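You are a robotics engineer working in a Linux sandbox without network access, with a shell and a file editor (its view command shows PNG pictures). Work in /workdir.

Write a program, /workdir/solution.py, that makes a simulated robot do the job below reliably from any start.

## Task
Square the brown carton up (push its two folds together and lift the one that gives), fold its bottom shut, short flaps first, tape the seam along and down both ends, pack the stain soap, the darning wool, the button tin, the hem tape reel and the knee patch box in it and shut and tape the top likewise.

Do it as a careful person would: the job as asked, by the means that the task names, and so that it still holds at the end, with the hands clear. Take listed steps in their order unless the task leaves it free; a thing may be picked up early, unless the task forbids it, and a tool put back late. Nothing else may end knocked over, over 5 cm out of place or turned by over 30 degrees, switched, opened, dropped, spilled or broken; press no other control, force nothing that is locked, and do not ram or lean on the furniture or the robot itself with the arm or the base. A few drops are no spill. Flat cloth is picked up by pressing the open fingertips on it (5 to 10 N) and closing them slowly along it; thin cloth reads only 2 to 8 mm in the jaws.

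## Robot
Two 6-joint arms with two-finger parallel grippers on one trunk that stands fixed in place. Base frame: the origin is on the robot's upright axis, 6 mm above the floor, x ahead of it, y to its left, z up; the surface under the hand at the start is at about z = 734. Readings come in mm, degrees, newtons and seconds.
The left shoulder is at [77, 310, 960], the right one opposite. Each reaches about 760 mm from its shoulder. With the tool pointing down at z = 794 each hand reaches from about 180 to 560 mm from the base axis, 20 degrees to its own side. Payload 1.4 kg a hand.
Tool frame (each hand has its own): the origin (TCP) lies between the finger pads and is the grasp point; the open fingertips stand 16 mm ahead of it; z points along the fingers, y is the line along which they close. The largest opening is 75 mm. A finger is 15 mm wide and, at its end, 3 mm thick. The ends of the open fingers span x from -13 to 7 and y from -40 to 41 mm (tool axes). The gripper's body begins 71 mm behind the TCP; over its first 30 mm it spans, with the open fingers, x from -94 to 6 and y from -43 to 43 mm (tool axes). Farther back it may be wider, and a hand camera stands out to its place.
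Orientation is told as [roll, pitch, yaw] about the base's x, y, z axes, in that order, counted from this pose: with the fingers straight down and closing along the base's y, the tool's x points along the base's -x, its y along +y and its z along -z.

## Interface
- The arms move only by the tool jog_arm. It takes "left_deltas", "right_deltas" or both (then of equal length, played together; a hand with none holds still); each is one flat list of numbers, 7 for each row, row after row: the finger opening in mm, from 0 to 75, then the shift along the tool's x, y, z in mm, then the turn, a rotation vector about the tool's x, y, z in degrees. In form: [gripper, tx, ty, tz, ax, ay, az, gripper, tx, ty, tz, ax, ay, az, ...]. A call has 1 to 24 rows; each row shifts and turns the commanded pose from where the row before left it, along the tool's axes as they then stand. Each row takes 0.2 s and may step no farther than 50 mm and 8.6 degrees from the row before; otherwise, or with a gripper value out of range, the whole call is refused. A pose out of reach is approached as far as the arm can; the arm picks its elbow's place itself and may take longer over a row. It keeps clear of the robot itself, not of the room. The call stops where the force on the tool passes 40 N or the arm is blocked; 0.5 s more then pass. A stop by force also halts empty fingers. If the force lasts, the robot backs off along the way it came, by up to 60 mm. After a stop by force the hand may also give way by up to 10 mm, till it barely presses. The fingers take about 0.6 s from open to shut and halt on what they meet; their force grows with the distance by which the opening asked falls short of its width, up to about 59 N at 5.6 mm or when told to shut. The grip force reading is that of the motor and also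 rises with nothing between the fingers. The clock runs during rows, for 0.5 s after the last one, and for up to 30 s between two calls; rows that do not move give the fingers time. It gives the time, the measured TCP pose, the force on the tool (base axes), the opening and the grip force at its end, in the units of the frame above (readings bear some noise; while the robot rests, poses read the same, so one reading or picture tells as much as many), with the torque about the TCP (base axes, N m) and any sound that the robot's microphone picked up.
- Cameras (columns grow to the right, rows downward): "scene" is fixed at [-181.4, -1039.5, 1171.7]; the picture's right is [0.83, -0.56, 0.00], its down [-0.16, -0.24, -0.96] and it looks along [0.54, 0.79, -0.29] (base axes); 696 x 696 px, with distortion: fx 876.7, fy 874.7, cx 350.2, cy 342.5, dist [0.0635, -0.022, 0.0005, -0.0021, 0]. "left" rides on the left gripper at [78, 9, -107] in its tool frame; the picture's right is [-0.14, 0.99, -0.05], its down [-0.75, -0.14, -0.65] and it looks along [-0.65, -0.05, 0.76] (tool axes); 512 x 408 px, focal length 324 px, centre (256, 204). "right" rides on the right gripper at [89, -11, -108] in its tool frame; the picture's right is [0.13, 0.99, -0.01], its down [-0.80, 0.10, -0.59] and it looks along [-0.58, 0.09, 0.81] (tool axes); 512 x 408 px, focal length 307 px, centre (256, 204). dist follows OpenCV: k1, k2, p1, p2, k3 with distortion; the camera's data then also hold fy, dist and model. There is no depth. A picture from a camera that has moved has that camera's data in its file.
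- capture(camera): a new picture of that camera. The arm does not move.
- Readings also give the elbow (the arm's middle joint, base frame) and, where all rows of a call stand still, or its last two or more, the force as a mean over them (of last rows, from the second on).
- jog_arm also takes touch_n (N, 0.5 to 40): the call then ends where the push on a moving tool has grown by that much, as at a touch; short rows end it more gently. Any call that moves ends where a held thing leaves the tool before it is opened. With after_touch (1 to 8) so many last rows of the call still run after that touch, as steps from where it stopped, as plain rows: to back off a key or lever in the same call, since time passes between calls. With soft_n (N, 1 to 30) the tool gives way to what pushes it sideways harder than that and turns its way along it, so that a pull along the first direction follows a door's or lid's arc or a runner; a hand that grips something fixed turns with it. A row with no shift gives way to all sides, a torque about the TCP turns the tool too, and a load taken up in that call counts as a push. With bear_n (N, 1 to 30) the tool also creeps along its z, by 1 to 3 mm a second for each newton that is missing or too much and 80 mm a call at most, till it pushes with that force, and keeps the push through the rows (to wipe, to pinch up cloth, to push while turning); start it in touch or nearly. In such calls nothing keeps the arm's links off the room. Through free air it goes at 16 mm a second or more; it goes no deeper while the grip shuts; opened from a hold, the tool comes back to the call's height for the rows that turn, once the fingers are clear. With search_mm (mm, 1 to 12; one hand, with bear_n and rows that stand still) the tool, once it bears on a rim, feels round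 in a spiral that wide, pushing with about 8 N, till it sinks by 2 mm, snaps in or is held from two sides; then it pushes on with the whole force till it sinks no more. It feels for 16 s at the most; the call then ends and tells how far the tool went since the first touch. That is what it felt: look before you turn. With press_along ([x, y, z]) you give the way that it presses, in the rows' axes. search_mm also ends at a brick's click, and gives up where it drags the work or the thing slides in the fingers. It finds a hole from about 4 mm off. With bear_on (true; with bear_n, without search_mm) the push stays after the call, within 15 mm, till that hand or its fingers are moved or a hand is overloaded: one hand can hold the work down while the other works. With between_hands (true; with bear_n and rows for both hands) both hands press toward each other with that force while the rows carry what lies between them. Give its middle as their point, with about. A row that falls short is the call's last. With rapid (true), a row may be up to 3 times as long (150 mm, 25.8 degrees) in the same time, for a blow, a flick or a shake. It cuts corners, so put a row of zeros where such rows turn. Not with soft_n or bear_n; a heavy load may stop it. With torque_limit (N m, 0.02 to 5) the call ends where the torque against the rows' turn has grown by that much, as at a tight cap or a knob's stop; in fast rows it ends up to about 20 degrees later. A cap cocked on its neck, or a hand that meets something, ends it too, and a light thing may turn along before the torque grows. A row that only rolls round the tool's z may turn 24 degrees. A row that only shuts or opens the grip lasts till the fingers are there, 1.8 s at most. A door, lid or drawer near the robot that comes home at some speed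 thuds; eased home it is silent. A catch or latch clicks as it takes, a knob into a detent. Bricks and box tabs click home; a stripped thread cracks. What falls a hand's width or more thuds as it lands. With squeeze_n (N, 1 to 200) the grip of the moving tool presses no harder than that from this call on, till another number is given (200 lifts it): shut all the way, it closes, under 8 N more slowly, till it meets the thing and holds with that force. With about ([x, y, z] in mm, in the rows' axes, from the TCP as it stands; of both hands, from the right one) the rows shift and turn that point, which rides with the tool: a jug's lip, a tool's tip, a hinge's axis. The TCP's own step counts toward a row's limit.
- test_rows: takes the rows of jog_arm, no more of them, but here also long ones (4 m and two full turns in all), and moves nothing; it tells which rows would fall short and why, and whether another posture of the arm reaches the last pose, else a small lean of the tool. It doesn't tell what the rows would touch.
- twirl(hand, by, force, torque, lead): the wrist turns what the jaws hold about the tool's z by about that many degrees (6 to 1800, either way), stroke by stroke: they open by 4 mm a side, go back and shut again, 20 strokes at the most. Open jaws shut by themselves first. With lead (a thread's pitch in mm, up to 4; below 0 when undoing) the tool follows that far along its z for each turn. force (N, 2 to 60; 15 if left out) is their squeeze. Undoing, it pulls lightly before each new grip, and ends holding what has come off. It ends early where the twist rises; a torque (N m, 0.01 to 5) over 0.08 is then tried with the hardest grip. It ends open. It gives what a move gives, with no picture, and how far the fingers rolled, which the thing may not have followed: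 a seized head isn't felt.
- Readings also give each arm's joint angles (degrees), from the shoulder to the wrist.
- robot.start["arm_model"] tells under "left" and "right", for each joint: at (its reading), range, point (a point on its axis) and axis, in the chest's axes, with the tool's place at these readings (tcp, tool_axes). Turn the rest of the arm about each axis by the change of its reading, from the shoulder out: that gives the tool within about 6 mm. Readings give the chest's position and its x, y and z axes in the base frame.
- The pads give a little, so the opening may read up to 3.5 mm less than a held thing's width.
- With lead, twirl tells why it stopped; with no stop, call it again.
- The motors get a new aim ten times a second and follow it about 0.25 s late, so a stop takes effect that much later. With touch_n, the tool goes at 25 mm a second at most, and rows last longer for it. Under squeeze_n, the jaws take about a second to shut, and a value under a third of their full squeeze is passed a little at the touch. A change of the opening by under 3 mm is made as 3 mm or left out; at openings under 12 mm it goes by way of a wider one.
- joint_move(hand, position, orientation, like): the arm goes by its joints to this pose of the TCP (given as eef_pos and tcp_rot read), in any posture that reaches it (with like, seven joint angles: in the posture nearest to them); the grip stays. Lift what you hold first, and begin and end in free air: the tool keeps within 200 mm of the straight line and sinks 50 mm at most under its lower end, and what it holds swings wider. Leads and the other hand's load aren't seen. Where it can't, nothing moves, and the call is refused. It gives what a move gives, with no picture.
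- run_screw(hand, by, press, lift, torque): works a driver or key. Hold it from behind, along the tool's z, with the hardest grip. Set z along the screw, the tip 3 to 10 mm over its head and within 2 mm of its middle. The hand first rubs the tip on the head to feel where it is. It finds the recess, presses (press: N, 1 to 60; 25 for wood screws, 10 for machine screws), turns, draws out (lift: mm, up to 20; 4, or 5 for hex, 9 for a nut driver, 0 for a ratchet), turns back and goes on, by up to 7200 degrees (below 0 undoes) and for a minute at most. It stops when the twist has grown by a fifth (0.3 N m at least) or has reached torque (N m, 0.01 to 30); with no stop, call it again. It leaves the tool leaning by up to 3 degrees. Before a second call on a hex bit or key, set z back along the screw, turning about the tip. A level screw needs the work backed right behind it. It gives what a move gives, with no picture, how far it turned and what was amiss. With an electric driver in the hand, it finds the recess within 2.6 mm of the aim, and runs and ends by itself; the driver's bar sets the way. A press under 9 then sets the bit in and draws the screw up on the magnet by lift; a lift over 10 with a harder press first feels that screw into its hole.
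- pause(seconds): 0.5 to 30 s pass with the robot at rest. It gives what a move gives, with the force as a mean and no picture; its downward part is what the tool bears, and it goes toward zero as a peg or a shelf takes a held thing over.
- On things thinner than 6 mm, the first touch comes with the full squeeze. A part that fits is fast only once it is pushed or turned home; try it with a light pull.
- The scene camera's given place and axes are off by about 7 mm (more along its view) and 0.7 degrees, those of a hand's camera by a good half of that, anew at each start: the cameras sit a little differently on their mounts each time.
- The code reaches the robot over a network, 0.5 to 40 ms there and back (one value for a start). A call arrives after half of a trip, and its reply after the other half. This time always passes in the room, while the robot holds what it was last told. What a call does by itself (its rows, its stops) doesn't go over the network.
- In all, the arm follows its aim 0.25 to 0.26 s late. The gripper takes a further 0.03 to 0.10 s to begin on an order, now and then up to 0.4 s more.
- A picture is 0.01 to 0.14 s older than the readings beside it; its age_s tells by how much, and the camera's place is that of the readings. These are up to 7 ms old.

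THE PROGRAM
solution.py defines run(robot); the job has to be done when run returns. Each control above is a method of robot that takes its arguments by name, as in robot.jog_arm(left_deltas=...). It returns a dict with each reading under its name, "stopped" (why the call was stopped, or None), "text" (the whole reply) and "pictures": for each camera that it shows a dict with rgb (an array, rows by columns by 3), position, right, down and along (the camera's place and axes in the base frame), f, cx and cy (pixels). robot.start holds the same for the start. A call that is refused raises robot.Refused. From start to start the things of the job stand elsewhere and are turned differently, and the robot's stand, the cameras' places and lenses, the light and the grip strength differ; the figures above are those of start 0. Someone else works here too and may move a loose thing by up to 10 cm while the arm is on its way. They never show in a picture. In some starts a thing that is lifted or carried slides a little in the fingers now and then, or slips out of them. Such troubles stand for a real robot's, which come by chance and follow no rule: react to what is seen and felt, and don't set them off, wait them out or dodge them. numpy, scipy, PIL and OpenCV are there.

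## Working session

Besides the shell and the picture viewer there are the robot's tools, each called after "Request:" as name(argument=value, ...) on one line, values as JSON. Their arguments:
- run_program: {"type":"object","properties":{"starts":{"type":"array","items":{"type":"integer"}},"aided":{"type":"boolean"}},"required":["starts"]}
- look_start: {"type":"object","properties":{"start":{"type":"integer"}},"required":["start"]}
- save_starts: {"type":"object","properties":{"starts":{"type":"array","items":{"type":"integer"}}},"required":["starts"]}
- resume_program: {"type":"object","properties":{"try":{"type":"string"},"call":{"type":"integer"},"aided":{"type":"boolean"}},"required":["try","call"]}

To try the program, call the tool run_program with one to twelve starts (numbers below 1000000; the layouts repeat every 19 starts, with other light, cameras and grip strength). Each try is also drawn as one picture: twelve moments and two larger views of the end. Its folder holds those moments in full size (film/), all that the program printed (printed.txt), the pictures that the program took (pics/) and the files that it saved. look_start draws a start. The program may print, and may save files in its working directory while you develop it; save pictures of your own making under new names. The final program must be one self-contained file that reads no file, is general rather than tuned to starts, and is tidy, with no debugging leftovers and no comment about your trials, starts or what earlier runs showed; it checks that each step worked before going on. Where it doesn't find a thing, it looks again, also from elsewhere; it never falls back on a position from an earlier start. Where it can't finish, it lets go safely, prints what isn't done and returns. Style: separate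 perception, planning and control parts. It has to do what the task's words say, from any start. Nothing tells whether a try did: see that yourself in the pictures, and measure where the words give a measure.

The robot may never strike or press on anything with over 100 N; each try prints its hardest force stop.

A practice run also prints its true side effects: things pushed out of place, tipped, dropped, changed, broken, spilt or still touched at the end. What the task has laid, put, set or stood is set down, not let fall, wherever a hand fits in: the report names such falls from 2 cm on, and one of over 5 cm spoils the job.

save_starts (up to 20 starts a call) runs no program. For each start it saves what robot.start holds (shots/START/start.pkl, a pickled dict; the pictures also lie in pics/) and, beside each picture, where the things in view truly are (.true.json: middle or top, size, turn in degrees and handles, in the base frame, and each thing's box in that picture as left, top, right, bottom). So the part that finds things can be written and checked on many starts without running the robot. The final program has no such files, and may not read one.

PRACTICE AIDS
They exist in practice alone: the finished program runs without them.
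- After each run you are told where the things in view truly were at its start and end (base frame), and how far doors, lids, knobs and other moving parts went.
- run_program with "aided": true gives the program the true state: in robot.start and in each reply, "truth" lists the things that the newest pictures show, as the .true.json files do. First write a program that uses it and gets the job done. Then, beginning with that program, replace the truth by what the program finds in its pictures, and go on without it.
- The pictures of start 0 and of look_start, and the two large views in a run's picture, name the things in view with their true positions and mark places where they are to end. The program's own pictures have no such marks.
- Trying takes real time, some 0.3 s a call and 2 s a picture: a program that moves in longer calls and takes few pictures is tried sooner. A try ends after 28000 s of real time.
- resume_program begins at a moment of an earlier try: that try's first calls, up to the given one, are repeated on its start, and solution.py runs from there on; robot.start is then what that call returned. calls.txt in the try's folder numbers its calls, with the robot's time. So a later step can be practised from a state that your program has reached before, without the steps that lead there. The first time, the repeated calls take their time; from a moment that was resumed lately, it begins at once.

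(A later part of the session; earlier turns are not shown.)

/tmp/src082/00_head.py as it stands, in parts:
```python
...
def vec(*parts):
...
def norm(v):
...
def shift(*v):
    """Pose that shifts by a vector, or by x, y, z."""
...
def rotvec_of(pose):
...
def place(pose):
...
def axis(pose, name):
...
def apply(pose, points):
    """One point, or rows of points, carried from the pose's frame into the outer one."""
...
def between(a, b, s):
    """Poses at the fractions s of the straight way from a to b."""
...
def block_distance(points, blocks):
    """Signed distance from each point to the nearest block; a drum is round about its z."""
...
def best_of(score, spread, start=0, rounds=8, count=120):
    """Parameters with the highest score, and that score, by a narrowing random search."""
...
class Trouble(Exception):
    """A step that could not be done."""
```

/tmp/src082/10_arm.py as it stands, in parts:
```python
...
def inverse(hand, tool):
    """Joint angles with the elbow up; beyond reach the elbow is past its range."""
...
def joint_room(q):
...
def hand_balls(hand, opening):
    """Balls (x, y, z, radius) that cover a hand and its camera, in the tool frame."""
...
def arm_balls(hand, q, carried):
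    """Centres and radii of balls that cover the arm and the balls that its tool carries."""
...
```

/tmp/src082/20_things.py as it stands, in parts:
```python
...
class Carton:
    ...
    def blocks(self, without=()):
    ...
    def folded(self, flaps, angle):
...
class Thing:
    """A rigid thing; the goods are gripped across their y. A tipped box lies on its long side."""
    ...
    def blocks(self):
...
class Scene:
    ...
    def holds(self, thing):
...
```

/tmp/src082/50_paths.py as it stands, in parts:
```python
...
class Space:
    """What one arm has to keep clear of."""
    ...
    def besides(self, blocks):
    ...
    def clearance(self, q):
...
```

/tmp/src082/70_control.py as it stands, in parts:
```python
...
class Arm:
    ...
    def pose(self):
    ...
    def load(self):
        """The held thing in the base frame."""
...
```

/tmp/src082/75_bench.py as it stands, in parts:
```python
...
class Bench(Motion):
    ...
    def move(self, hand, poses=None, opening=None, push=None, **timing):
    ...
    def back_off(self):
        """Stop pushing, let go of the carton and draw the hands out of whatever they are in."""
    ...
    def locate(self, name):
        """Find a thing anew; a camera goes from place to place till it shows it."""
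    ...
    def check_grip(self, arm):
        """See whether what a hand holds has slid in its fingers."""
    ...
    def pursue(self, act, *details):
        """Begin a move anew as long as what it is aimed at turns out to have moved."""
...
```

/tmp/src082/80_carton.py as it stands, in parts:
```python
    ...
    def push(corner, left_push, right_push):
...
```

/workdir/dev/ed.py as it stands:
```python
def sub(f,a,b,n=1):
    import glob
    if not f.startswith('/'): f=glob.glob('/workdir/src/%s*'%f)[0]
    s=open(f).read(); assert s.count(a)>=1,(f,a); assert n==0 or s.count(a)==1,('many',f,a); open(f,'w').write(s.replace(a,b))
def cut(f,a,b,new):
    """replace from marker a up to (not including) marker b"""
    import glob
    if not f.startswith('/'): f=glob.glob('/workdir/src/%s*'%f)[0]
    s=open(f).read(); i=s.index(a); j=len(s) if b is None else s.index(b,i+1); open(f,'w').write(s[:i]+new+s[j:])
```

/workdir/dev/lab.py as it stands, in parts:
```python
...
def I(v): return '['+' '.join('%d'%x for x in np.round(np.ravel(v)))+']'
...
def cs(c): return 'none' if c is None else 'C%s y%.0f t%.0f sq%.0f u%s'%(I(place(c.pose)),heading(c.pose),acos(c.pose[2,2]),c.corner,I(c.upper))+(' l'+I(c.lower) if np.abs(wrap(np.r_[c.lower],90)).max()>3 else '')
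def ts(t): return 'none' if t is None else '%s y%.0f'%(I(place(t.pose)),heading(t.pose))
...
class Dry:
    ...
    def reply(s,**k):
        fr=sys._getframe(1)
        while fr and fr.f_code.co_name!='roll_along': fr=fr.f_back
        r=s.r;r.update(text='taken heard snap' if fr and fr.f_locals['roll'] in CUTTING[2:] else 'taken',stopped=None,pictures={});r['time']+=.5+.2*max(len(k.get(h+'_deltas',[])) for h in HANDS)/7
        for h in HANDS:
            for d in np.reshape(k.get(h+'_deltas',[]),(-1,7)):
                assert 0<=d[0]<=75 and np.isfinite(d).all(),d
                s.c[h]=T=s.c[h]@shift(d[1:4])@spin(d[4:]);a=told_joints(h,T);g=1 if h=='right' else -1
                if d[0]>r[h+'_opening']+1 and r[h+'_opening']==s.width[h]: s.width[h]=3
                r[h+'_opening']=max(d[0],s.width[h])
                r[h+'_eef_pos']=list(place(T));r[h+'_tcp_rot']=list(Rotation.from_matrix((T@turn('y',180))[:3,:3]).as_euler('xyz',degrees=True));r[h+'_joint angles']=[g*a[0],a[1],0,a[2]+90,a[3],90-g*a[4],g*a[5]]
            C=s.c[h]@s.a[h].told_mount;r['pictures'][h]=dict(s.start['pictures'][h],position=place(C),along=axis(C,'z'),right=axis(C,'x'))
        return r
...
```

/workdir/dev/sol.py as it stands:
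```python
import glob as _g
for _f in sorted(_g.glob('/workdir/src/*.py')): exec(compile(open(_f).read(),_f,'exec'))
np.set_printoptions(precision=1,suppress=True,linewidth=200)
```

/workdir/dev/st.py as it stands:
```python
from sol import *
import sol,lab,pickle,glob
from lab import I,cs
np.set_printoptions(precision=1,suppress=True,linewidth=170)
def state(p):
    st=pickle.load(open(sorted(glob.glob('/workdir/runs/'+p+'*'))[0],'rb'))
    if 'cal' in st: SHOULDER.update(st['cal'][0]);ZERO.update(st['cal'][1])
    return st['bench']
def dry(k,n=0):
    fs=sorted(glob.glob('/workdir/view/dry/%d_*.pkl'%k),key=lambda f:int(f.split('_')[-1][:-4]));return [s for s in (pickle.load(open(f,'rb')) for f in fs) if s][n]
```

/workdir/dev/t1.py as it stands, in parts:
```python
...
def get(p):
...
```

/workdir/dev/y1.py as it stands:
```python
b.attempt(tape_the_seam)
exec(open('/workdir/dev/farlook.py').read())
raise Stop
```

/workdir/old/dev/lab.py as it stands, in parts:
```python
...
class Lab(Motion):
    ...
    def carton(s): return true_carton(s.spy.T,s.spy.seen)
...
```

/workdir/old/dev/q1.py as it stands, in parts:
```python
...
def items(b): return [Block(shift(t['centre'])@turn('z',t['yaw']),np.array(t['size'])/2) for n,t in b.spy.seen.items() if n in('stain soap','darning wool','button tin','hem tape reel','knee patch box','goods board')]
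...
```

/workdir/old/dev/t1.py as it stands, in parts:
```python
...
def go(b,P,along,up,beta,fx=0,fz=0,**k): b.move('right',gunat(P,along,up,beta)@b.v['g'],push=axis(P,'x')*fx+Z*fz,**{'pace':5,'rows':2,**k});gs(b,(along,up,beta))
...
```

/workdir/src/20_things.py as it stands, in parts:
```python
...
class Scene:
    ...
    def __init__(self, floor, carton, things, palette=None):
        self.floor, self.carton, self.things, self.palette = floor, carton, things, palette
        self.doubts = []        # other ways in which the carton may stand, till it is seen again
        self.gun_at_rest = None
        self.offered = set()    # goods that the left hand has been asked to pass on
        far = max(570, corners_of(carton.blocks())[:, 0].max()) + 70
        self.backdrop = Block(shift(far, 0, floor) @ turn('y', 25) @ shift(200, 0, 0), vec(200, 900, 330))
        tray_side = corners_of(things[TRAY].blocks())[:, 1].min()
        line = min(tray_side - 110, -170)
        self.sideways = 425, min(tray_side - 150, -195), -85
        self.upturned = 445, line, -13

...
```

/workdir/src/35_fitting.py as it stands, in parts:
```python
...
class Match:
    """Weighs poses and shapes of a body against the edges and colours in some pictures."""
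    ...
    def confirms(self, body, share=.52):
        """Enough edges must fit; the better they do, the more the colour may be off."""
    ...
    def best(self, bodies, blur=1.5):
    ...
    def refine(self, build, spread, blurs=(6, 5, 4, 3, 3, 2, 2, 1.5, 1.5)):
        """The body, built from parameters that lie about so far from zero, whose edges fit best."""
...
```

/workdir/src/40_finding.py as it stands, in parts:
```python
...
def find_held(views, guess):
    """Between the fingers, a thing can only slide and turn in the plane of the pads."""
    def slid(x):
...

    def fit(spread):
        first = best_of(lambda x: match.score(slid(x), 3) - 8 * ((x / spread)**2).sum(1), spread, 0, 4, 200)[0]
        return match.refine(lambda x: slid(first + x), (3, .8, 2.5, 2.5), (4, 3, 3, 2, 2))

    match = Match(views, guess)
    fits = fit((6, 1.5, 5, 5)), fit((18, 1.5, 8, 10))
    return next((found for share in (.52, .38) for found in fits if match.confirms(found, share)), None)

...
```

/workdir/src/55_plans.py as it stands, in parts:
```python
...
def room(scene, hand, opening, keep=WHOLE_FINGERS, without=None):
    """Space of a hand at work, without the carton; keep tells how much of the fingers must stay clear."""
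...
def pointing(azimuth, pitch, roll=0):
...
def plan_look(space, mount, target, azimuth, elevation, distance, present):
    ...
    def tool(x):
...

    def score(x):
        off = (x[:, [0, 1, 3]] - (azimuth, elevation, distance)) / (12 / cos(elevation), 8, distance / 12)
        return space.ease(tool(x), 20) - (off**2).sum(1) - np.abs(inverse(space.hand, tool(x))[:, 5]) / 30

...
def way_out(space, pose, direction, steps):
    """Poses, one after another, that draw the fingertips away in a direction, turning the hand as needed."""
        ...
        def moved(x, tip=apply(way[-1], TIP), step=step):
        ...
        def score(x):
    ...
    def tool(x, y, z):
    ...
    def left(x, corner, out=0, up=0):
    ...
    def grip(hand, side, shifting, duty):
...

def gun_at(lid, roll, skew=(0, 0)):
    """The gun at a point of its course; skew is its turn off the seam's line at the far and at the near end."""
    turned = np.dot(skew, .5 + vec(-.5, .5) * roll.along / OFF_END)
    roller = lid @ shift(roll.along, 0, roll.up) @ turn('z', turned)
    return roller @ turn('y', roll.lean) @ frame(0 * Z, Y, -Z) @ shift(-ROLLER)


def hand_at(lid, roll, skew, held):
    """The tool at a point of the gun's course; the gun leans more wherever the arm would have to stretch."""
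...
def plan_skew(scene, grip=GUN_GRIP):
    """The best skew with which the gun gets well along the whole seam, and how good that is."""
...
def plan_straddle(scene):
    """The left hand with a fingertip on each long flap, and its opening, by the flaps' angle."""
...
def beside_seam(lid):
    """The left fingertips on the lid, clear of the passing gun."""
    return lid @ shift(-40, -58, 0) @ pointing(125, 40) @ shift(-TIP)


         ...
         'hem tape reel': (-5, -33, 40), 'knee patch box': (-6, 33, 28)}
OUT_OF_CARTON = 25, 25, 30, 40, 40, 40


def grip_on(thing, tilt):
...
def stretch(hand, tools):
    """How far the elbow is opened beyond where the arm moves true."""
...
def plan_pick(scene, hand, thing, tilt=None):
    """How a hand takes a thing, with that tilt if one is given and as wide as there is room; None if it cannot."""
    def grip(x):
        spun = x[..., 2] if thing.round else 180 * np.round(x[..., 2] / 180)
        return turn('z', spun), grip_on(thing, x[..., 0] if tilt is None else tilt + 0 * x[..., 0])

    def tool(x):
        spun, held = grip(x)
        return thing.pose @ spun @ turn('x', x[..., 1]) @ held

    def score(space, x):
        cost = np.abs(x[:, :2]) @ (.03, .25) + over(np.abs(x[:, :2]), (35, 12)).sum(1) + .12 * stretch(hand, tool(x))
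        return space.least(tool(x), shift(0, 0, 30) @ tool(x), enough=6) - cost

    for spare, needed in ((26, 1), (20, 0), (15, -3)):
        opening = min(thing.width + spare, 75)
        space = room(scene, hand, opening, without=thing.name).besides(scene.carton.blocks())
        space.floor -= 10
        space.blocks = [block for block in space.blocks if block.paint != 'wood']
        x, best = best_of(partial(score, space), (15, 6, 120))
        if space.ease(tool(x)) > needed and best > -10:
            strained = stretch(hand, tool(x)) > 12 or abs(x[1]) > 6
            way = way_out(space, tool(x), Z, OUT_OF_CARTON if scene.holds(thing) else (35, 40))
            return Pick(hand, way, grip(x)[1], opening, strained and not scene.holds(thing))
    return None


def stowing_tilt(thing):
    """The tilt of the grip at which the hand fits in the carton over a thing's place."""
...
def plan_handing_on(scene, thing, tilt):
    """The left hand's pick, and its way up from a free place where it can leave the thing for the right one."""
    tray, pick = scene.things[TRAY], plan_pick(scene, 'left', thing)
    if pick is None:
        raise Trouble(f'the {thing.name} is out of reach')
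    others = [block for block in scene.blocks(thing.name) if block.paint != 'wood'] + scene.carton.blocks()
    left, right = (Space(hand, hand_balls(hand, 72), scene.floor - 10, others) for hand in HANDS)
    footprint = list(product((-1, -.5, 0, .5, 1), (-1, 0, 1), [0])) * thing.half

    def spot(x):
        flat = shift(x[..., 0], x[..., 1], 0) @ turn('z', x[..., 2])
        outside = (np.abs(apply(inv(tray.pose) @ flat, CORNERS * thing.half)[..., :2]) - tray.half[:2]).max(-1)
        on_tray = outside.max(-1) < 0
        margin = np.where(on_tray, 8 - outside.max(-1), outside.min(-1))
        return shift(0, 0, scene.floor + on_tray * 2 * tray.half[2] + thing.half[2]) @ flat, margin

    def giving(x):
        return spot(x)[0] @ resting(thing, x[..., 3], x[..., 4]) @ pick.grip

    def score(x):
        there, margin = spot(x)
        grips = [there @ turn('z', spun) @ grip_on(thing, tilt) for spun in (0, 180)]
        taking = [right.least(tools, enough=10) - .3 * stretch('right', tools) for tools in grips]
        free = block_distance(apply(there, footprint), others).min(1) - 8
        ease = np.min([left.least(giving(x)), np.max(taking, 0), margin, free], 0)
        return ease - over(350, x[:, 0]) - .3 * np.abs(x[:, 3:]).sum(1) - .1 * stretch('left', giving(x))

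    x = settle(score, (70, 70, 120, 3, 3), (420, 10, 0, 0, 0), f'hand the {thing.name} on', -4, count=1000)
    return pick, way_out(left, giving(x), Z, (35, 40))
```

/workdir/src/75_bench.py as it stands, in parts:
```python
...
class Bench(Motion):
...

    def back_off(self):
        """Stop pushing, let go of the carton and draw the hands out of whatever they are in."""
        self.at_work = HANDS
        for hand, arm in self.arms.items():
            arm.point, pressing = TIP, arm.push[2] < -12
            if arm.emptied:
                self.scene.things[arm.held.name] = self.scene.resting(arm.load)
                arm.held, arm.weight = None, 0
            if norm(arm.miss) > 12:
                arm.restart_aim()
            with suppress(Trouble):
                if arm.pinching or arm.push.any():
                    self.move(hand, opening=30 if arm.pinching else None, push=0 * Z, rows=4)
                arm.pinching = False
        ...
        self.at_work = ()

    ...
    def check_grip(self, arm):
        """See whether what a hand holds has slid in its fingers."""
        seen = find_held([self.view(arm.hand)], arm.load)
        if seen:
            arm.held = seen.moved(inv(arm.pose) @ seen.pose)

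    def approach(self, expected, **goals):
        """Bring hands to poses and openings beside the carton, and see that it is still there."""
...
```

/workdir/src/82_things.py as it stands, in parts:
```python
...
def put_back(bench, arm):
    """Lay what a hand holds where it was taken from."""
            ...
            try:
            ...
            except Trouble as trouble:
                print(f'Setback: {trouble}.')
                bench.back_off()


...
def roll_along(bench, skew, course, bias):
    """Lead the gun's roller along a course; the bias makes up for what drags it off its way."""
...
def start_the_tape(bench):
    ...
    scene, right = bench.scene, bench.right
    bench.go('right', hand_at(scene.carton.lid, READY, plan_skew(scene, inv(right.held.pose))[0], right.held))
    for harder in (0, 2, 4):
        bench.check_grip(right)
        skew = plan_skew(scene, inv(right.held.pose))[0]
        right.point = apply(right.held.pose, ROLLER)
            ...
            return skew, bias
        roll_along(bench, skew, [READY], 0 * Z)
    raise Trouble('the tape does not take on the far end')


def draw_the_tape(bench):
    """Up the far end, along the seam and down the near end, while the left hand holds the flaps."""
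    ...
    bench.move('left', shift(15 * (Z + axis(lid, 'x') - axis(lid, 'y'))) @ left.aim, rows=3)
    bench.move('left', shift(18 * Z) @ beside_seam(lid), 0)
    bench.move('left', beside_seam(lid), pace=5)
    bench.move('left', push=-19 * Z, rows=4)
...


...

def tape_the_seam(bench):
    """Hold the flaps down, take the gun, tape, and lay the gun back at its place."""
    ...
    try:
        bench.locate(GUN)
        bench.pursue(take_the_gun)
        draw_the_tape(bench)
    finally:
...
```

```bash
cd /workdir && cat > dev/side2.py <<'E'
from lab import *
import re
for d in sorted(glob.glob('/workdir/runs/08[13]_start*')):
    for n in re.findall(r'MARK (\d+) tape_the_seam',open(d+'/log.txt').read()):
        st=pickle.load(open(d+'/s_%04d.pkl'%int(n),'rb'));s=st['bench']['scene']
        for h in HANDS: SHOULDER[h],ZERO[h]=st['cal'][0][h],st['cal'][1][h]
        lid=s.carton.lid;o=[];tool,op=plan_straddle(s);A=tool(90);B=shift(15 * (Z + axis(lid, 'x') - axis(lid, 'y')))@A
        G=gun_at(lid,ONTO_LID[-1],plan_skew(s)[0]);gun=Thing(GUN,G)
        for az,pi in ((125,40),(125,35),(120,35)):
            C=lid @ shift(-40, -58, 0) @ pointing(az, pi) @ shift(-TIP)
            M=shift(18*Z+45*axis(lid,'x'))@C
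            way=np.r_[between(B,M,np.linspace(0,1,5)),between(M,shift(18*Z)@C,np.linspace(0,1,4)),[C]];q=inverse('left',way)
            c,r=arm_balls('left',q,hand_balls('left',0))
            dg=(block_distance(c,gun.blocks())-r).min(1)
            sp=room(s,'left',0,BUT_PADS).besides(s.carton.folded(range(4),90).blocks())
            o+=['| room %.0f %.0f gun %.0f %.0f clear %.0f'%(joint_room(q).min(),joint_room(q[-2]),dg[:5].min(),dg.min(),sp.clearance(q).min())]
        print(d[-3:],*o,I(q[-2]))
E
dev/py dev/side2.py
```

```text
134 | room 29 29 gun 43 22 clear 29 | room 41 41 gun 48 32 clear 26 | room 37 37 gun 48 36 clear 27 [-39 48 -29 23 -23 16]
134 | room 45 45 gun 44 24 clear 28 | room 50 54 gun 49 34 clear 26 | room 50 52 gun 48 37 clear 27 [-37 50 -14 5 -20 12]
135 | room 41 41 gun 43 23 clear 29 | room 51 51 gun 48 33 clear 26 | room 48 48 gun 48 37 clear 27 [-39 41 -18 15 -22 17]
135 | room 48 54 gun 44 24 clear 29 | room 48 62 gun 49 34 clear 26 | room 48 60 gun 49 38 clear 27 [-38 44 -6 -2 -18 13]
136 | room 36 36 gun 43 22 clear 29 | room 46 46 gun 48 32 clear 26 | room 44 44 gun 48 36 clear 27 [-40 44 -22 15 -20 14]
136 | room 46 46 gun 43 24 clear 28 | room 48 55 gun 48 34 clear 26 | room 48 53 gun 48 37 clear 27 [-39 49 -13 1 -18 11]
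137 | room 39 39 gun 43 23 clear 29 | room 49 49 gun 48 33 clear 26 | room 46 46 gun 48 37 clear 27 [-39 41 -20 16 -25 13]
137 | room 49 52 gun 44 24 clear 29 | room 49 60 gun 49 34 clear 26 | room 49 58 gun 48 37 clear 27 [-39 45 -8 -1 -19 8]
138 | room 41 41 gun 43 22 clear 29 | room 49 51 gun 48 32 clear 26 | room 49 49 gun 48 36 clear 27 [-41 42 -17 13 -19 17]
138 | room 45 45 gun 44 24 clear 28 | room 48 53 gun 49 34 clear 26 | room 48 51 gun 49 37 clear 27 [-39 51 -15 1 -18 16]
139 | room 15 15 gun 43 22 clear 29 | room 30 30 gun 48 32 clear 26 | room 26 26 gun 48 36 clear 27 [-38 55 -40 31 -23 18]
139 | room 40 40 gun 44 24 clear 28 | room 45 49 gun 49 34 clear 26 | room 45 47 gun 48 37 clear 27 [-36 53 -19 9 -18 14]
140 | room 45 55 gun 43 23 clear 29 | room 45 63 gun 48 33 clear 26 | room 45 61 gun 48 37 clear 27 [-39 33 -5 10 -16 12]
140 | room 44 58 gun 44 24 clear 28 | room 44 66 gun 49 34 clear 26 | room 44 64 gun 48 37 clear 27 [-39 42 -2 -2 -15 11]
141 | room 44 59 gun 43 22 clear 29 | room 44 67 gun 48 32 clear 26 | room 44 66 gun 48 35 clear 27 [-39 31 0 5 -15 12]
141 | room 45 52 gun 44 24 clear 29 | room 45 59 gun 49 34 clear 26 | room 45 58 gun 49 37 clear 27 [-39 46 -8 -3 -15 12]
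144 | room 37 37 gun 43 22 clear 29 | room 44 47 gun 48 32 clear 26 | room 44 45 gun 48 36 clear 27 [-40 44 -21 17 -20 15]
144 | room 48 58 gun 44 24 clear 27 | room 48 65 gun 49 34 clear 26 | room 48 64 gun 49 38 clear 27 [-37 43 -2 -3 -17 13]
148 | room 1 1 gun 43 22 clear 29 | room 24 24 gun 48 32 clear 26 | room 18 18 gun 48 36 clear 27 [-37 58 -48 33 -25 20]
148 | room 45 60 gun 44 24 clear 28 | room 45 67 gun 49 34 clear 26 | room 45 66 gun 49 37 clear 27 [-39 42 0 -2 -16 12]
```

```bash
cd /workdir && sed -n '/^def best_of/,/^$/p' src/00_head.py; cat > /tmp/e.py <<'E'
import sys; sys.path.insert(0,'/workdir/dev')
from ed import *
sub('40','''    def fit(spread):
        first = best_of(lambda x: match.score(slid(x), 3) - 8 * ((x / spread)**2).sum(1), spread, 0, 4, 200)[0]
        return match.refine(lambda x: slid(first + x), (3, .8, 2.5, 2.5), (4, 3, 3, 2, 2))

    match = Match(views, guess)
    fits = fit((6, 1.5, 5, 5)), fit((18, 1.5, 8, 10))
    return next((found for share in (.52, .38) for found in fits if match.confirms(found, share)), None)''','''    def fit(spread, sunk=0):
        first = best_of(lambda x: match.score(slid(x), 3) - 8 * ((x / spread)**2).sum(1),
                        spread, vec(0, 0, -sunk, 0), 5, 200)[0]
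        return match.refine(lambda x: slid(first + x), (3, .8, 2.5, 2.5), (4, 3, 3, 2, 2))

    match = Match(views, guess)
    near, far = fit((6, 1.5, 5, 5)), match.best([fit((18, 1.5, 8, 10)), fit((10, 1.5, 12, 6), 15)])
    fits = (far, near) if match.score(far) > match.score(near) + 60 else (near, far)
    return next((found for share in (.52, .42) for found in fits if match.confirms(found, share)), None)''')
sub('55','pointing(125, 40)','pointing(125, 35)')
sub('82','''    bench.move('left', shift(18 * Z) @ beside_seam(lid), 0)
''','''    bench.move('left', shift(18 * Z + np.outer((45, 0), axis(lid, 'x'))) @ beside_seam(lid), 0)
''')
E
dev/py dev/t1.py '08[013]_start*/d_*find_held' 2>&1 > /tmp/fh_a.txt; python3 /tmp/e.py; dev/py dev/fh2.py '09[678]_start*' '08[013]_start*' '078_start*'; dev/py dev/t1.py '08[013]_start*/d_*find_held' '098*/d_*find_held' 2>&1 > /tmp/fh_b.txt; paste <(cut -d' ' -f1,3- /tmp/fh_a.txt) <(cut -d' ' -f3- /tmp/fh_b.txt) | python3 -c "
import sys,re,numpy as np
for l in sys.stdin:
    v=[np.array(x.split(),float) for x in re.findall(r'\[([^]]*)\]',l)]
    if len(v)<2 or np.abs(v[0]-v[1]).max()>3 or 'REJ' in l or np.abs(v[1]).max()>9: print(l,end='')"
```

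```text
def best_of(score, spread, start=0, rounds=8, count=120):
    """Parameters with the highest score, and that score, by a narrowing random search."""
    rng = np.random.default_rng(0)
    spread = np.array(spread, float)
    kept = np.atleast_2d(start + 0 * spread)
    for k in range(rounds):
        size = count * (3 if k == 0 else 1)
        trials = kept[rng.integers(len(kept), size=size)] + rng.normal(size=(size, len(spread))) * spread * .62**k
        trials = np.r_[kept, trials]
        scores = score(trials)
        kept = trials[np.argsort(-scores)[:rounds + 1 - k]]
    return kept[0], scores.max()

144 321 guess [3 -3 14 1 -5 -1] fit [1 -3 4 1 -1 -1] chg [-3 0 -10 4] 58%/366 c0
144 321 guess [6 -3 3 0 -1 -1] fit [-3 -5 5 0 -1 -1] chg [-10 -2 2 0] 68%/547 c0
144 321 guess [11 -6 31 1 -3 -2] fit [-5 -8 5 1 -1 -2] chg [-18 -3 -26 2] 71%/696 c0
126 341 guess [6 7 13 1 -2 0] fit [-5 4 13 1 -2 0] chg [-11 -3 0 0] 70%/568 c0
127 303 guess [0 -6 22 0 -7 -2] fit [-4 -6 5 0 -1 -2] chg [-6 0 -16 6] 61%/415 c0
129 321 guess [-3 -10 1 1 -2 0] fit [-3 -10 -1 1 0 0] chg [0 0 -1 2] 70%/568 c0
132 340 guess [4 -1 2 1 -1 0] fit [6 0 1 1 0 0] chg [2 1 -1 1] 67%/613 c0
133 307 guess [6 -1 2 0 0 0] fit [1 0 4 0 -1 0] chg [-4 1 2 0] 75%/538 c0
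134 313 guess [5 -2 8 0 -2 -1] fit [7 -2 3 0 -1 -1] chg [1 0 -5 2] 69%/637 c0
134 832 guess [4 -5 7 1 -3 -1] fit [6 -5 1 1 0 -1] chg [2 1 -6 2] 69%/636 c0
135 303 guess [6 -3 7 -1 -2 0] fit [7 -3 4 -1 0 0] chg [0 0 -4 1] 55%/674 c0
135 787 guess [4 -5 3 0 -2 0] fit [7 -5 1 0 0 0] chg [2 0 -3 1] 58%/660 c0
136 326 guess [5 -2 5 0 -2 0] fit [-2 -2 6 0 -1 0] chg [-7 0 1 1] 71%/615 c0
136 810 guess [-4 -2 6 1 -2 0] fit [3 -2 6 1 -1 0] chg [7 -1 0 1] 75%/652 c0
137 303 guess [3 -1 4 0 -1 0] fit [3 0 4 0 -1 0] chg [0 1 0 0] 66%/611 c0
137 824 guess [4 -2 5 0 -1 0] fit [5 -1 2 0 0 0] chg [1 1 -3 1] 71%/601 c0
138 320 guess [7 -1 4 -1 -1 0] fit [7 -1 3 -1 -1 0] chg [0 1 -2 1] 62%/780 c0
138 829 guess [6 -3 5 -2 -1 0] fit [7 -1 3 -2 0 0] chg [1 1 -2 1] 64%/819 c0
139 303 guess [3 -3 3 -1 0 -1] fit [1 -4 4 -1 -1 -1] chg [-2 -1 2 -1] 71%/622 c0
139 817 guess [4 -3 6 0 -1 -1] fit [0 -5 5 0 -1 -1] chg [-4 -2 0 0] 71%/579 c0
140 318 guess [-5 -3 15 -1 -4 -1] fit [4 -3 4 -1 -1 -1] chg [8 1 -11 3] 70%/649 c0
140 881 guess [-3 -4 12 0 -3 -1] fit [4 -4 4 0 -1 -1] chg [7 1 -8 3] 72%/661 c0
141 314 guess [7 -3 3 1 -1 0] fit [4 -3 3 1 0 0] chg [-3 0 0 0] 73%/616 c0
141 844 guess [7 -7 4 0 -1 -1] fit [5 -7 4 0 0 -1] chg [-2 0 0 0] 73%/578 c0
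144 321 guess [3 -3 13 1 -5 -1] fit [-2 -4 2 1 -1 -1] chg [-6 -2 -11 4] 64%/300 c0
144 825 guess [7 -5 1 0 -1 -1] fit [-2 -7 6 0 -1 -1] chg [-8 -2 5 -1] 78%/556 c0
148 325 guess [-4 -9 13 -1 -4 0] fit [3 -9 2 -1 0 0] chg [6 0 -12 4] 66%/610 c0
148 896 guess [-4 -8 9 0 -4 0] fit [5 -9 0 0 -1 0] chg [8 0 -9 3] 67%/593 c0
mean
[[ 3.2 -3.4  8.   0.  -2.3 -0.5]
 [ 2.  -3.7  3.6  0.  -0.7 -0.5]]
sd
[[4.2 3.1 6.7 0.8 1.7 0.6]
 [3.9 3.1 2.5 0.8 0.3 0.6]]
080:126/341 gun[3 -10 6]y-4 73%/570 c0	gun[3 -10 6]y-4 70%/568 c0
080:127/303 gun[2 -1 -2]y-5 63%/517 c0	gun[-3 -1 2]y-2 61%/415 c0
080:129/321 gun[-12 2 -1]y-2 64%/574 c0	gun[-12 2 -1]y-1 70%/568 c0
080:129/512 wool[-3 7 -11]y-0 84%/581 c0	wool[-3 7 -11]y-0 84%/581 c0
080:129/571 tin[-3 10 -10] 69%/444 c0	tin[-3 10 -10] 70%/434 c0
080:129/673 box[-1 -4 -12]y0 88%/500 c0	box[-1 -4 -12]y0 89%/500 c0
081:139/442 soap[2 -3 -10]y0 90%/406 c0	soap[2 -3 -10]y0 89%/407 c0
081:141/455 soap[-1 -1 -11]y1 90%/403 c0	soap[-1 -1 -11]y1 90%/403 c0
083:144/366 gun[-4 -3 5]y-1 67%/280 c0	gun[2 -2 3]y-1 60%/304 c0
083:144/520 wool[1 -3 -11]y0 91%/553 c0	wool[1 -3 -11]y0 90%/554 c0
083:148/467 soap[1 -3 -13]y0 83%/389 c0	soap[0 -3 -12]y0 85%/391 c0
083:148/539 wool[-2 -3 -12]y-0 91%/459 c0	wool[-2 -3 -12]y-0 91%/458 c0
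083:148/652 reel[1 -3 -11] 74%/321 c0	reel[1 -3 -10] 78%/315 c0
083:148/704 box[0 -3 -12]y-0 92%/370 c0	box[0 -3 -12]y-0 92%/371 c0
	gun[-5 -3 2]y-2 71%/696 c0
	gun[-1 -2 3]y3 70%/424 c0
```

```bash
cd /workdir && cat > /tmp/e.py <<'E'
import sys; sys.path.insert(0,'/workdir/dev')
from ed import *
sub('75','''    def back_off(self):''','''    def back_off(self, hands=HANDS):''')
sub('75','''        for hand, arm in self.arms.items():
            arm.point, pressing''','''        for hand in hands:
            arm = self.arms[hand]
            arm.point, pressing''')
sub('82','''                print(f'Setback: {trouble}.')
                bench.back_off()
''','''                print(f'Setback: {trouble}.')
                bench.back_off([arm.hand])
''')
sub('82','''    bench.go('right', hand_at(scene.carton.lid, READY, plan_skew(scene, inv(right.held.pose))[0], right.held))
    for harder in (0, 2, 4):
        bench.check_grip(right)
''','''    for harder in (0, 2, 4):
''')
sub('82','''        roll_along(bench, skew, [READY], 0 * Z)
''','''        roll_along(bench, skew, [READY], 0 * Z)
        bench.check_grip(right)
''')
sub('82','''def tape_the_seam(bench):''','''def bring_the_gun(bench):
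    """Carry the gun to the far end; if it slips or slides far in the fingers, lay it back and take it anew."""
    scene, right = bench.scene, bench.right
    for _ in range(4):
        try:
            bench.locate(GUN)
            bench.pursue(take_the_gun)
            bench.go('right', hand_at(scene.carton.lid, READY, plan_skew(scene)[0], right.held))
            if bench.check_grip(right) and sits_well(right.held):
                return
            print('Setback: the gun does not sit well in the fingers.')
        except Trouble as trouble:
            print(f'Setback: {trouble}.')
            bench.back_off(['right'])
        put_back(bench, right)
        if right.held or not bench.left.push.any():
            break
    raise Trouble('the gun was not brought to the carton')


def tape_the_seam(bench):''')
sub('82','''        bench.locate(GUN)
        bench.pursue(take_the_gun)
        draw_the_tape(bench)''','''        bring_the_gun(bench)
        draw_the_tape(bench)''')
sub('75','''        """See whether what a hand holds has slid in its fingers."""''','''        """See how what a hand holds sits in its fingers; tells whether it was seen."""''')
sub('75','''            arm.held = seen.moved(inv(arm.pose) @ seen.pose)
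''','''            arm.held = seen.moved(inv(arm.pose) @ seen.pose)
        return seen is not None
''')
sub('55','''def gun_at(''','''def sits_well(held):
    """Whether the gun is held nearly as it is meant to be."""
    slid = place(inv(held.pose)) - place(GUN_GRIP)
    return abs(slid[0]) < 18 and abs(slid[2]) < 11 and norm(rotvec_of(held.pose @ GUN_GRIP)) < 7


def gun_at(''')
E
python3 /tmp/e.py; cat >> dev/fh2.py <<'E'
E
cat > dev/fh3.py <<'E'
from t1 import *
for pat in sys.argv[1:]:
    for p in sorted(glob.glob('/workdir/runs/'+pat+'/d_*find_held*')):
        a,t=get(p)
        if a[1].name!=GUN or apply(a[1].pose,ROLLER)[0]<520: continue
        r=sol.find_held(*a);v=a[0][0];h=inv(v.pose@inv(v.mount))@r.pose
        print(I(place(inv(h))-place(GUN_GRIP)),'%.0f'%norm(rotvec_of(h@GUN_GRIP)),end='; ')
E
dev/py dev/fh3.py '09[678]_start*' '08[013]_start*'
```

```text
[3 0 -4] 4; [10 2 -4] 0; [14 2 17] 2; [12 3 -3] 0; [8 0 -3] 6; [0 1 -3] 1; [-1 -1 -5] 1; [3 -1 -4] 0; [-2 0 -2] 2; [-3 0 0] 2; [-1 0 -2] 1; [-1 0 0] 1; [6 1 -3] 1; [-7 1 -3] 1; [0 -1 -2] 0; [-3 -1 -2] 1; [0 -1 -2] 1; [0 -2 1] 1; [4 1 1] 1; [4 2 0] 0; [-6 -1 -1] 3; [-6 -1 -1] 3; [5 0 -2] 0; [3 0 0] 0; [6 1 -4] 4; [9 1 -4] 1; [-3 0 -1] 4; [-6 0 -1] 3; 
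```

```bash
cd /workdir && cat dev/packsim.py; sed -n '130,160p' src/00_head.py; cat runs/087_start153/printed.txt | uniq -c | head -20
```

```text
"""random arrangements of goods: can each be picked or handed on?"""
from st import *
from lab import ts
import sys,time
best=[];ob=sol.best_of
def bo(*a,**k):
    r=ob(*a,**k)
    if len(r[0])==5: best.append(r[1])
    return r
sol.best_of=bo
for k in map(int,sys.argv[1:]):
  n=[l.split()[1] for l in open('/workdir/view/dry/%d.txt'%k) if l.startswith('MARK') and 'stain' in l][0];o=[]
  for rep in range(3):
    s=pickle.load(open('/workdir/view/dry/%d_%s.pkl'%(k,n),'rb'));rng=np.random.default_rng(k*10+rep);P=[place(s.things[g].pose) for g in GOODS];yaw=heading(s.things[TRAY].pose)
    for _ in range(500):
        for g,p in zip(GOODS,rng.permutation(P)): s.things[g]=s.resting(Thing(g,shift(p)@turn('z',yaw+90*rng.integers(4)+rng.uniform(-40,40))))
        if all(block_distance(s.things[g].balls()[:,:3],[b for h in GOODS if h!=g for b in s.things[h].blocks()]).min()>26 for g in GOODS): break
    w=''
    for g in GOODS:
        th=s.things[g];tilt=stowing_tilt(th);pick=plan_pick(s,'right',th,tilt)
        if pick and not pick.strained: w+='. '
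        else:
            try:
                pk,way=plan_handing_on(s,th,tilt);s.things[g]=th=s.resting(th.moved(way[0]@inv(pk.grip)));p2=plan_pick(s,'right',th,tilt)
                w+='%.0f%s '%(best[-1],'!NONE' if not p2 else 's' if p2.strained else '')
            except Trouble as t: w+=('f' if pick else 'FAIL')+('(reach) ' if 'reach' in str(t) else '(%.0f) '%best[-1])
        s.things[g]=th.moved(s.carton.pose)
    o.append(w)
  print(k,'| '.join(o),flush=True)

def at_most(v, size):
    return v * size / max(norm(v), size)


Block = namedtuple('Block', 'pose half paint drum', defaults=(None, False))
CORNERS = np.array(list(product((-1, 1), repeat=3)))


def corners_of(blocks):
    return np.concatenate([apply(block.pose, CORNERS * block.half) for block in blocks], -2)


def block_distance(points, blocks):
    """Signed distance from each point to the nearest block; a drum is round about its z."""
    x, y, z = np.ascontiguousarray(np.moveaxis(points, -1, 0), np.float32)
    nearest = np.full(x.shape, np.inf, np.float32)
    for pose, half, _, drum in blocks:
        back = np.moveaxis(np.float32(inv(pose)), (-2, -1), (0, 1))[..., None]
        u, v, w = (np.abs(a * x + b * y + c * z + d) for a, b, c, d in back[:3])
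        if drum:
            u, v = np.sqrt(u * u + v * v), 0 * v
        u, v, w = u - float(half[0]), v - float(half[1]), w - float(half[2])
        outside = np.sqrt(over(u, 0)**2 + over(v, 0)**2 + over(w, 0)**2)
        nearest = np.minimum(nearest, outside + np.minimum(np.maximum(np.maximum(u, v), w), 0))
    return nearest


def best_of(score, spread, start=0, rounds=8, count=120):
    """Parameters with the highest score, and that score, by a narrowing random search."""
    rng = np.random.default_rng(0)
     13 Setback: no posture was found to put the button tin in the carton.
      1 Not done: pack the goods, fold the top shut, tape the top (the button tin is not in the carton).
```

```bash
cd /workdir && (dev/py dev/packsim.py 19 20 21 22 23 24 25 26 27 > /tmp/ps_a1.txt & dev/py dev/packsim.py 28 29 30 31 32 33 34 35 36 37 > /tmp/ps_a2.txt; wait); cat > /tmp/e.py <<'E'
import sys; sys.path.insert(0,'/workdir/dev')
from ed import *
sub('82','''    for _ in range(4):
        try:
            bench.locate(GUN)''','''    for tried in range(4):
        try:
            bench.locate(GUN)''')
sub('82','if bench.check_grip(right) and sits_well','if (bench.check_grip(right) or tried) and sits_well')
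sub('00','''def block_distance(''','''def widened(blocks, by):
    return [block._replace(half=block.half + by) for block in blocks]


def block_distance(''')
sub('55','''    for spare, needed in ((26, 1), (20, 0), (15, -3)):
        opening = min(thing.width + spare, 75)
        space = room(scene, hand, opening, without=thing.name).besides(scene.carton.blocks())
''','''    outside = not scene.holds(thing)
    for spare, berth, needed in ((26, BERTH, 1), (20, BERTH, 0), (15, BERTH, -3), (20, BERTH / 3, 0), (15, 0, -3)):
        opening = min(thing.width + spare, 75)
        space = room(scene, hand, opening, without=thing.name).besides(widened(scene.carton.blocks(), berth * outside))
''')
sub('55','''            strained = stretch(hand, tool(x)) > 12 or abs(x[1]) > 6
            way = way_out(space, tool(x), Z, OUT_OF_CARTON if scene.holds(thing) else (35, 40))
            return Pick(hand, way, grip(x)[1], opening, strained and not scene.holds(thing))''','''            strained = stretch(hand, tool(x)) > 12 or abs(x[1]) > 6 or berth < BERTH
            way = way_out(space, tool(x), Z, (35, 40) if outside else OUT_OF_CARTON)
            return Pick(hand, way, grip(x)[1], opening, strained and outside)''')
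sub('55','''if block.paint != 'wood'] + scene.carton.blocks()
''','''if block.paint != 'wood']
    others += widened(scene.carton.blocks(), BERTH + 4)
''')
sub('55','''OUT_OF_CARTON = 25, 25, 30, 40, 40, 40
''','''OUT_OF_CARTON = 25, 25, 30, 40, 40, 40
BERTH = 14      # that a hand gives the open flaps when it works beside the carton
''')
E
python3 /tmp/e.py;  (dev/py dev/packsim.py 19 20 21 22 23 24 25 26 27 > /tmp/ps_b1.txt & dev/py dev/packsim.py 28 29 30 31 32 33 34 35 36 37 > /tmp/ps_b2.txt; wait); paste <(cat /tmp/ps_a?.txt) <(cat /tmp/ps_b?.txt)
```

```text
19 5 7 . 10 10 | 6 8 . . 10 | 10 10 . 10 . 	19 f(-5) 7 . 10 10 | -4 9 . . 10 | 10 10 . 10 . 
20 0s . . . 10 | 10 10 . . 10 | 9 . . 10 10 	20 2s . . . 10 | 10 10 . . 10 | 9 . . 10 10 
21 7 10 10 10 10 | . 9 . . 10 | . 10 . . 10 	21 4 10 10 10 10 | 10 9 . . 10 | . 10 . . 10 
22 6 . . 10 10 | 6 7 . 10 . | 6 1s . . . 	22 6 . . 10 10 | 7 6 . 10 . | 6 5 . . . 
23 10 10 10 10 10 | 10 10 . 10 10 | 10 10 . 10 10 	23 10 10 10 10 10 | 10 10 . 10 10 | 10 10 . 10 10 
24 10 10 10 10 10 | 10 10 . 10 10 | 10 10 10 10 . 	24 10 9 10 10 10 | 10 10 . 10 10 | 10 9 10 9 . 
25 10 10 . 10 10 | 10 10 10 . 10 | 10 10 10 . 10 	25 10 10 . 9 10 | 10 10 10 . 10 | 10 10 10 . 10 
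26 9 5 10 10 10 | 6 9 . 10 10 | 10 9 . 10 10 	26 1 -1s 10 4 10 | -0 1 . 6 10 | 10 2 . 10 10 
27 10 10 . 10 10 | 10 10 10 10 10 | 10 . . 10 10 	27 9 10 . 10 10 | 9 10 10 10 10 | 10 . . 10 10 
28 10 10 10 10 10 | 10 10 . 10 10 | . 10 10 10 10 	28 6 10 10 10 10 | 9 8 . 10 10 | . 10 10 10 10 
29 10 10 . 10 10 | 10 10 . . 10 | 10 10 . 10 10 	29 8 9 . 9 10 | 8 10 . . 10 | 8 9 . 10 10 
30 2 . . . 10 | 2 -0 10 . 10 | 4 10 . 10 10 	30 FAIL(-7) . . . 10 | FAIL(-8) FAIL(-6) 10 . 10 | FAIL(-5) 10 . 10 10 
31 10 10 . 10 10 | 10 10 . 10 10 | 10 10 . 10 10 	31 10 10 . 10 10 | 10 10 . 10 10 | 10 10 . 10 10 
32 10 10 . 10 10 | 10 10 . . 10 | 10 10 . 10 10 	32 10 9 . 10 10 | 7 8 . . 9 | 10 8 . 10 9 
33 3 . . . 10 | . 5s . 10 10 | 3s 2 . . . 	33 1s . . . 10 | . 4 . 10 10 | 3s -4!NONE . . . 
34 10 10 . 10 10 | 10 10 . 10 10 | 10 10 10 . 10 	34 10 10 . 10 10 | 10 10 . 10 10 | 10 10 10 . 10 
35 10 . . 10 10 | . 10 . 10 10 | 9 10 . 10 10 	35 10 . . 10 10 | . 8 . 10 10 | 2 10 . 10 10 
36 . . . . 10 | . 10 . 10 10 | 10 . . 10 9 	36 10 . . . 10 | . 10 . 10 10 | 9 . . 10 9 
37 8 10 . . . | . 9 . . . | 7 10 . . . 	37 6 10 . . . | . 8 . . . | 6 8 . . . 
```

```bash
cd /workdir && cat > /tmp/w.py <<'E'
from st import *
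from lab import ts,why,cs
for k in (19,20,26,30,33,23):
    n=[l.split()[1] for l in open('/workdir/view/dry/%d.txt'%k) if l.startswith('MARK') and 'stain' in l][0]
    s=pickle.load(open('/workdir/view/dry/%d_%s.pkl'%(k,n),'rb'));print(k,cs(s.carton),[ts(t) for t in s.things.values()][1:])
    for B in (-4,14):
        sol.BERTH=B;th=s.things['stain soap']
        def settle(score,spread,start,what,at_least=-6,**k):
            x,best=best_of(score,spread,np.array(start,float),**k);print('   ',I(x),'%.1f'%best);return x
        sol.settle=settle
        try: plan_handing_on(s,th,stowing_tilt(th))
        except Trouble as t: print(t)
E
cp /tmp/w.py dev/w.py; dev/py dev/w.py
```

```text
19 C[425 -195 801] y95 t0 sq90 u[0 0 0 0] ['[461 110 752] y5', '[551 109 769] y-84', '[459 69 775] y-160', '[356 53 769] y-112', '[458 171 769] y121', '[358 139 766] y-122']
    [367 -36 29 0 0] 6.0
    [353 -28 29 0 1] -3.0
20 C[425 -195 795] y95 t0 sq90 u[0 0 0 0] ['[457 82 746] y-4', '[466 32 763] y-6', '[561 55 769] y98', '[335 49 762] y97', '[454 135 763] y-34', '[373 132 760] y-39']
    [434 41 -30 0 0] 10.0
    [428 34 -34 0 0] 10.0
26 C[425 -195 800] y95 t0 sq90 u[0 0 0 0] ['[474 135 751] y16', '[374 167 768] y103', '[472 114 774] y-174', '[396 86 767] y166', '[459 180 768] y-138', '[573 154 765] y73']
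    [377 -8 -8 -4 -1] 8.6
    [362 11 -31 -5 -6] 1.4
30 C[425 -195 795] y95 t0 sq90 u[0 0 0 0] ['[486 107 746] y21', '[602 121 763] y108', '[381 121 769] y67', '[416 40 763] y132', '[458 134 763] y-48', '[514 86 760] y134']
    [381 -32 -24 -1 -1] 6.7
    [382 -21 -25 0 -2] -1.8
33 C[425 -249 791] y-85 t0 sq90 u[0 0 0 0] ['[448 28 742] y-14', '[427 4 759] y-27', '[366 94 765] y111', '[332 18 758] y147', '[457 77 759] y128', '[536 -22 756] y-85']
    [418 -1 -60 0 0] 10.0
    [424 2 -56 0 0] 10.0
23 C[425 -195 800] y95 t0 sq90 u[0 0 0 0] ['[451 185 751] y-6', '[547 156 768] y43', '[445 144 774] y-176', '[357 157 768] y121', '[463 224 768] y-5', '[381 236 765] y-175']
    [392 18 -58 0 0] 10.0
    [388 35 -32 0 0] 10.0
```

```bash
cd /workdir && cat > /tmp/e.py <<'E'
import sys; sys.path.insert(0,'/workdir/dev')
from ed import *
sub('20','min(tray_side - 150, -195), -85','min(tray_side - 150, -212), -85')
sub('55','''    others += widened(scene.carton.blocks(), BERTH + 4)
    left, right = (Space(hand, hand_balls(hand, 72), scene.floor - 10, others) for hand in HANDS)
''','')
sub('55','''    def score(x):
        there, margin = spot(x)''','''    def score(left, right, x):
        there, margin = spot(x)''')
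sub('55','apply(there, footprint), others)','apply(there, footprint), left.blocks)')
sub('55','''    x = settle(score, (70, 70, 120, 3, 3), (420, 10, 0, 0, 0), f'hand the {thing.name} on', -4, count=1000)
    return pick, way_out(left, giving(x), Z, (35, 40))''','''    for berth, needed in ((BERTH, 6), (BERTH / 2, 4), (0, -4)):
        blocks = others + widened(scene.carton.blocks(), berth)
        spaces = [Space(hand, hand_balls(hand, 72), scene.floor - 10, blocks) for hand in HANDS]
        x, best = best_of(partial(score, *spaces), (70, 70, 120, 3, 3), vec(420, 10, 0, 0, 0), count=1000)
        if best > needed:
            return pick, way_out(spaces[0], giving(x), Z, (35, 40))
    raise Trouble(f'no place was found to hand the {thing.name} on')''')
E
python3 /tmp/e.py; grep -n "HANDS =" src/*; cat dev/dryall; sed -n '/^def slide_the_carton/,/^def /p;/^def fold_a_short_flap/,/^def /p' src/80_carton.py; dev/dryall 19
```

```text
src/10_arm.py:3:HANDS = ('left', 'right')
#!/bin/bash
# dev/dryall [first]: dry runs of 19 starts; prints only what is not plain OK
cd /workdir; a=${1:-0}; (dev/py dev/lab.py $(seq $a $((a+9))) > /tmp/o1 2>&1 &  dev/py dev/lab.py $(seq $((a+10)) $((a+18))) > /tmp/o2 2>&1; wait)
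cat /tmp/o1 /tmp/o2 | sed 's/The carton is packed and sealed./OK/; s/Setback: //g; s/no posture was found to/NP/g; s/real.*cpu [0-9]*//' > /tmp/o3
echo "plain OK: $(grep -c "\['OK'\]" /tmp/o3)"; grep -E '^[0-9]+ END' /tmp/o3 | grep -v "\['OK'\]" | cut -c1-300; grep Error /tmp/o3 | sort | uniq -c
def slide_the_carton(bench, x, y, yaw):
    way_in, poses, slid = plan_slide(bench.scene, x, y, yaw)
    bench.approach(slid, right=(way_in[0], 40))
    bench.move('right', way_in[1], pace=8)
    bench.pinch('right')
    bench.move('right', poses[1:], pace=12, rest=2)
    bench.unpinch('right', 40)
    bench.move('right', poses[-1] @ inv(way_in[1]) @ way_in[0])


def fold_a_short_flap(bench, k):
def fold_a_short_flap(bench, k):
    """Bend it in a pinch, then press it on, always downward, so that the carton does not slide."""
    carton, right = bench.scene.carton, bench.right
    tool, first = plan_fold(bench.scene, k), min(carton.upper[k], PINCHED_TO)

    def down(angle):
        outward = np.interp(angle, (20, 48, 57, 90, 130), (0, .33, .22, 0, -.25))
        return -Z - outward[..., None] * axis(carton.wall(k), 'y')

    bench.approach(replace(carton.folded([k], 82), corner=90), right=(tool(first, 30), 40))
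    bench.move('right', tool(first), pace=8)
    bench.pinch('right')
    angles = np.linspace(first, PINCHED_TO, 6)[1:]
    bench.move('right', tool(angles), push=fading(down(angles), 3, 4, 5, 6, 7), pace=6, rest=1)
    angles = np.linspace(PINCHED_TO + 1, PRESSED_TO, 13)
    bench.move('right', tool(angles[0]), fold_gap(angles[0]), rest=2)
    right.pinching = False
    for angle in angles[1:]:
        bench.move('right', tool(angle), fold_gap(angle), np.clip(.7 - right.force[2], 5, 11) * down(angle),
                   pace=12, rows=2)
        if norm(right.miss) > 24:
            break
    bench.wait(8)
    back = tool(angle - vec(15, 30, 45), turned_as=angle)
    bench.move('right', np.r_[back, shift(20 * Z) @ back[-1:]], push=fading(right.push, .55, .2, 0, 0), pace=6)


def crease_a_short_flap(bench, k):
plain OK: 0
19 END 512 sim 942  15s ['the tape does not take on the far end.', 'k the goods, fold the top shut, tape the top (the tape does not hold).']
20 END 518 sim 967  16s ['the tape does not take on the far end.', 'k the goods, fold the top shut, tape the top (the tape does not hold).']
21 END 508 sim 940  25s ['the tape does not take on the far end.', 'k the goods, fold the top shut, tape the top (the tape does not hold).']
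22 END 516 sim 976  17s ['the tape does not take on the far end.', 'k the goods, fold the top shut, tape the top (the tape does not hold).']
23 END 516 sim 963  32s ['the tape does not take on the far end.', 'k the goods, fold the top shut, tape the top (the tape does not hold).']
24 END 504 sim 908  17s ['the tape does not take on the far end.', 'k the goods, fold the top shut, tape the top (the tape does not hold).']
25 END 518 sim 950  15s ['the tape does not take on the far end.', 'k the goods, fold the top shut, tape the top (the tape does not hold).']
26 END 516 sim 950  15s ['the tape does not take on the far end.', 'k the goods, fold the top shut, tape the top (the tape does not hold).']
27 END 511 sim 933  15s ['the tape does not take on the far end.', 'k the goods, fold the top shut, tape the top (the tape does not hold).']
28 END 523 sim 966  16s ['the tape does not take on the far end.', 'k the goods, fold the top shut, tape the top (the tape does not hold).']
29 END 514 sim 938  14s ['the tape does not take on the far end.', 'k the goods, fold the top shut, tape the top (the tape does not hold).']
30 END 508 sim 927  13s ['the tape does not take on the far end.', 'k the goods, fold the top shut, tape the top (the tape does not hold).']
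31 END 515 sim 964  17s ['the tape does not take on the far end.', 'k the goods, fold the top shut, tape the top (the tape does not hold).']
32 END 516 sim 939  15s ['the tape does not take on the far end.', 'k the goods, fold the top shut, tape the top (the tape does not hold).']
33 END 516 sim 949  19s ['the tape does not take on the far end.', 'k the goods, fold the top shut, tape the top (the tape does not hold).']
34 END 514 sim 951  16s ['the tape does not take on the far end.', 'k the goods, fold the top shut, tape the top (the tape does not hold).']
35 END 519 sim 963  15s ['the tape does not take on the far end.', 'k the goods, fold the top shut, tape the top (the tape does not hold).']
36 END 513 sim 943  20s ['the tape does not take on the far end.', 'k the goods, fold the top shut, tape the top (the tape does not hold).']
37 END 513 sim 964  14s ['the tape does not take on the far end.', 'k the goods, fold the top shut, tape the top (the tape does not hold).']
```

```bash
cd /workdir && sed -i "s/in CUTTING\[2:\] else 'taken'/in CUTTING[2:] else 'taken heard rip' if fr else 'taken'/" dev/lab.py && dev/dryall 19
```

```text
plain OK: 19
```

```bash
cd /workdir && sed -i "s/if len(r\[0\])==5: best.append(r\[1\])/if len(r[0])==5: best.append(r[1])/; s/pk,way=plan_handing_on/best.clear();pk,way=plan_handing_on/; s/w+='%.0f%s '%(best\[-1\],/w+='~'*(len(best)-1)+'%.0f%s '%(best[-1],/" dev/packsim.py; (dev/py dev/packsim.py 19 20 21 22 23 24 25 26 27 > /tmp/ps_b1.txt & dev/py dev/packsim.py 28 29 30 31 32 33 34 35 36 37 > /tmp/ps_b2.txt; wait); cat /tmp/ps_b?.txt
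```

```text
19 ~8 7 . 10 10 | ~9 9 . . 10 | 10 10 . 10 . 
20 ~~6 . . . 10 | 10 10 . . 10 | 9 . . 10 10 
21 7 10 10 10 10 | 10 9 . . 10 | . 10 . . 10 
22 6 . . 10 10 | 7 6 . 10 . | 6 ~~1s . . . 
23 10 10 10 10 10 | 10 10 . 10 10 | 10 10 . 10 10 
24 10 10 10 10 10 | 10 10 . 10 10 | 10 10 10 10 . 
25 10 10 . 10 10 | 10 10 10 . 10 | 10 10 10 . 10 
26 8 ~8 10 8 10 | 6 9 . 8 10 | 10 9 . 10 10 
27 10 10 . 10 10 | 10 10 10 10 10 | 10 . . 10 10 
28 9 10 10 10 10 | 10 10 . 10 10 | . 10 10 10 10 
29 10 10 . 10 10 | 10 10 . . 10 | 10 10 . 10 10 
30 ~5 . . . 10 | ~5 ~4 10 . 10 | ~9 10 . 10 10 
31 10 10 . 10 10 | 10 10 . 10 10 | 10 10 . 10 10 
32 10 10 . 10 10 | 10 10 . . 10 | 10 10 . 10 10 
33 ~~3 . . . 10 | . ~5s . 10 10 | ~~3s ~~2s . . . 
34 10 10 . 10 10 | 10 10 . 10 10 | 10 10 10 . 10 
35 10 . . 10 10 | . 9 . 10 10 | 8 10 . 10 10 
36 . . . . 10 | . 10 . 10 10 | 10 . . 10 10 
37 6 10 . . . | . 8 . . . | 6 10 . . . 
```

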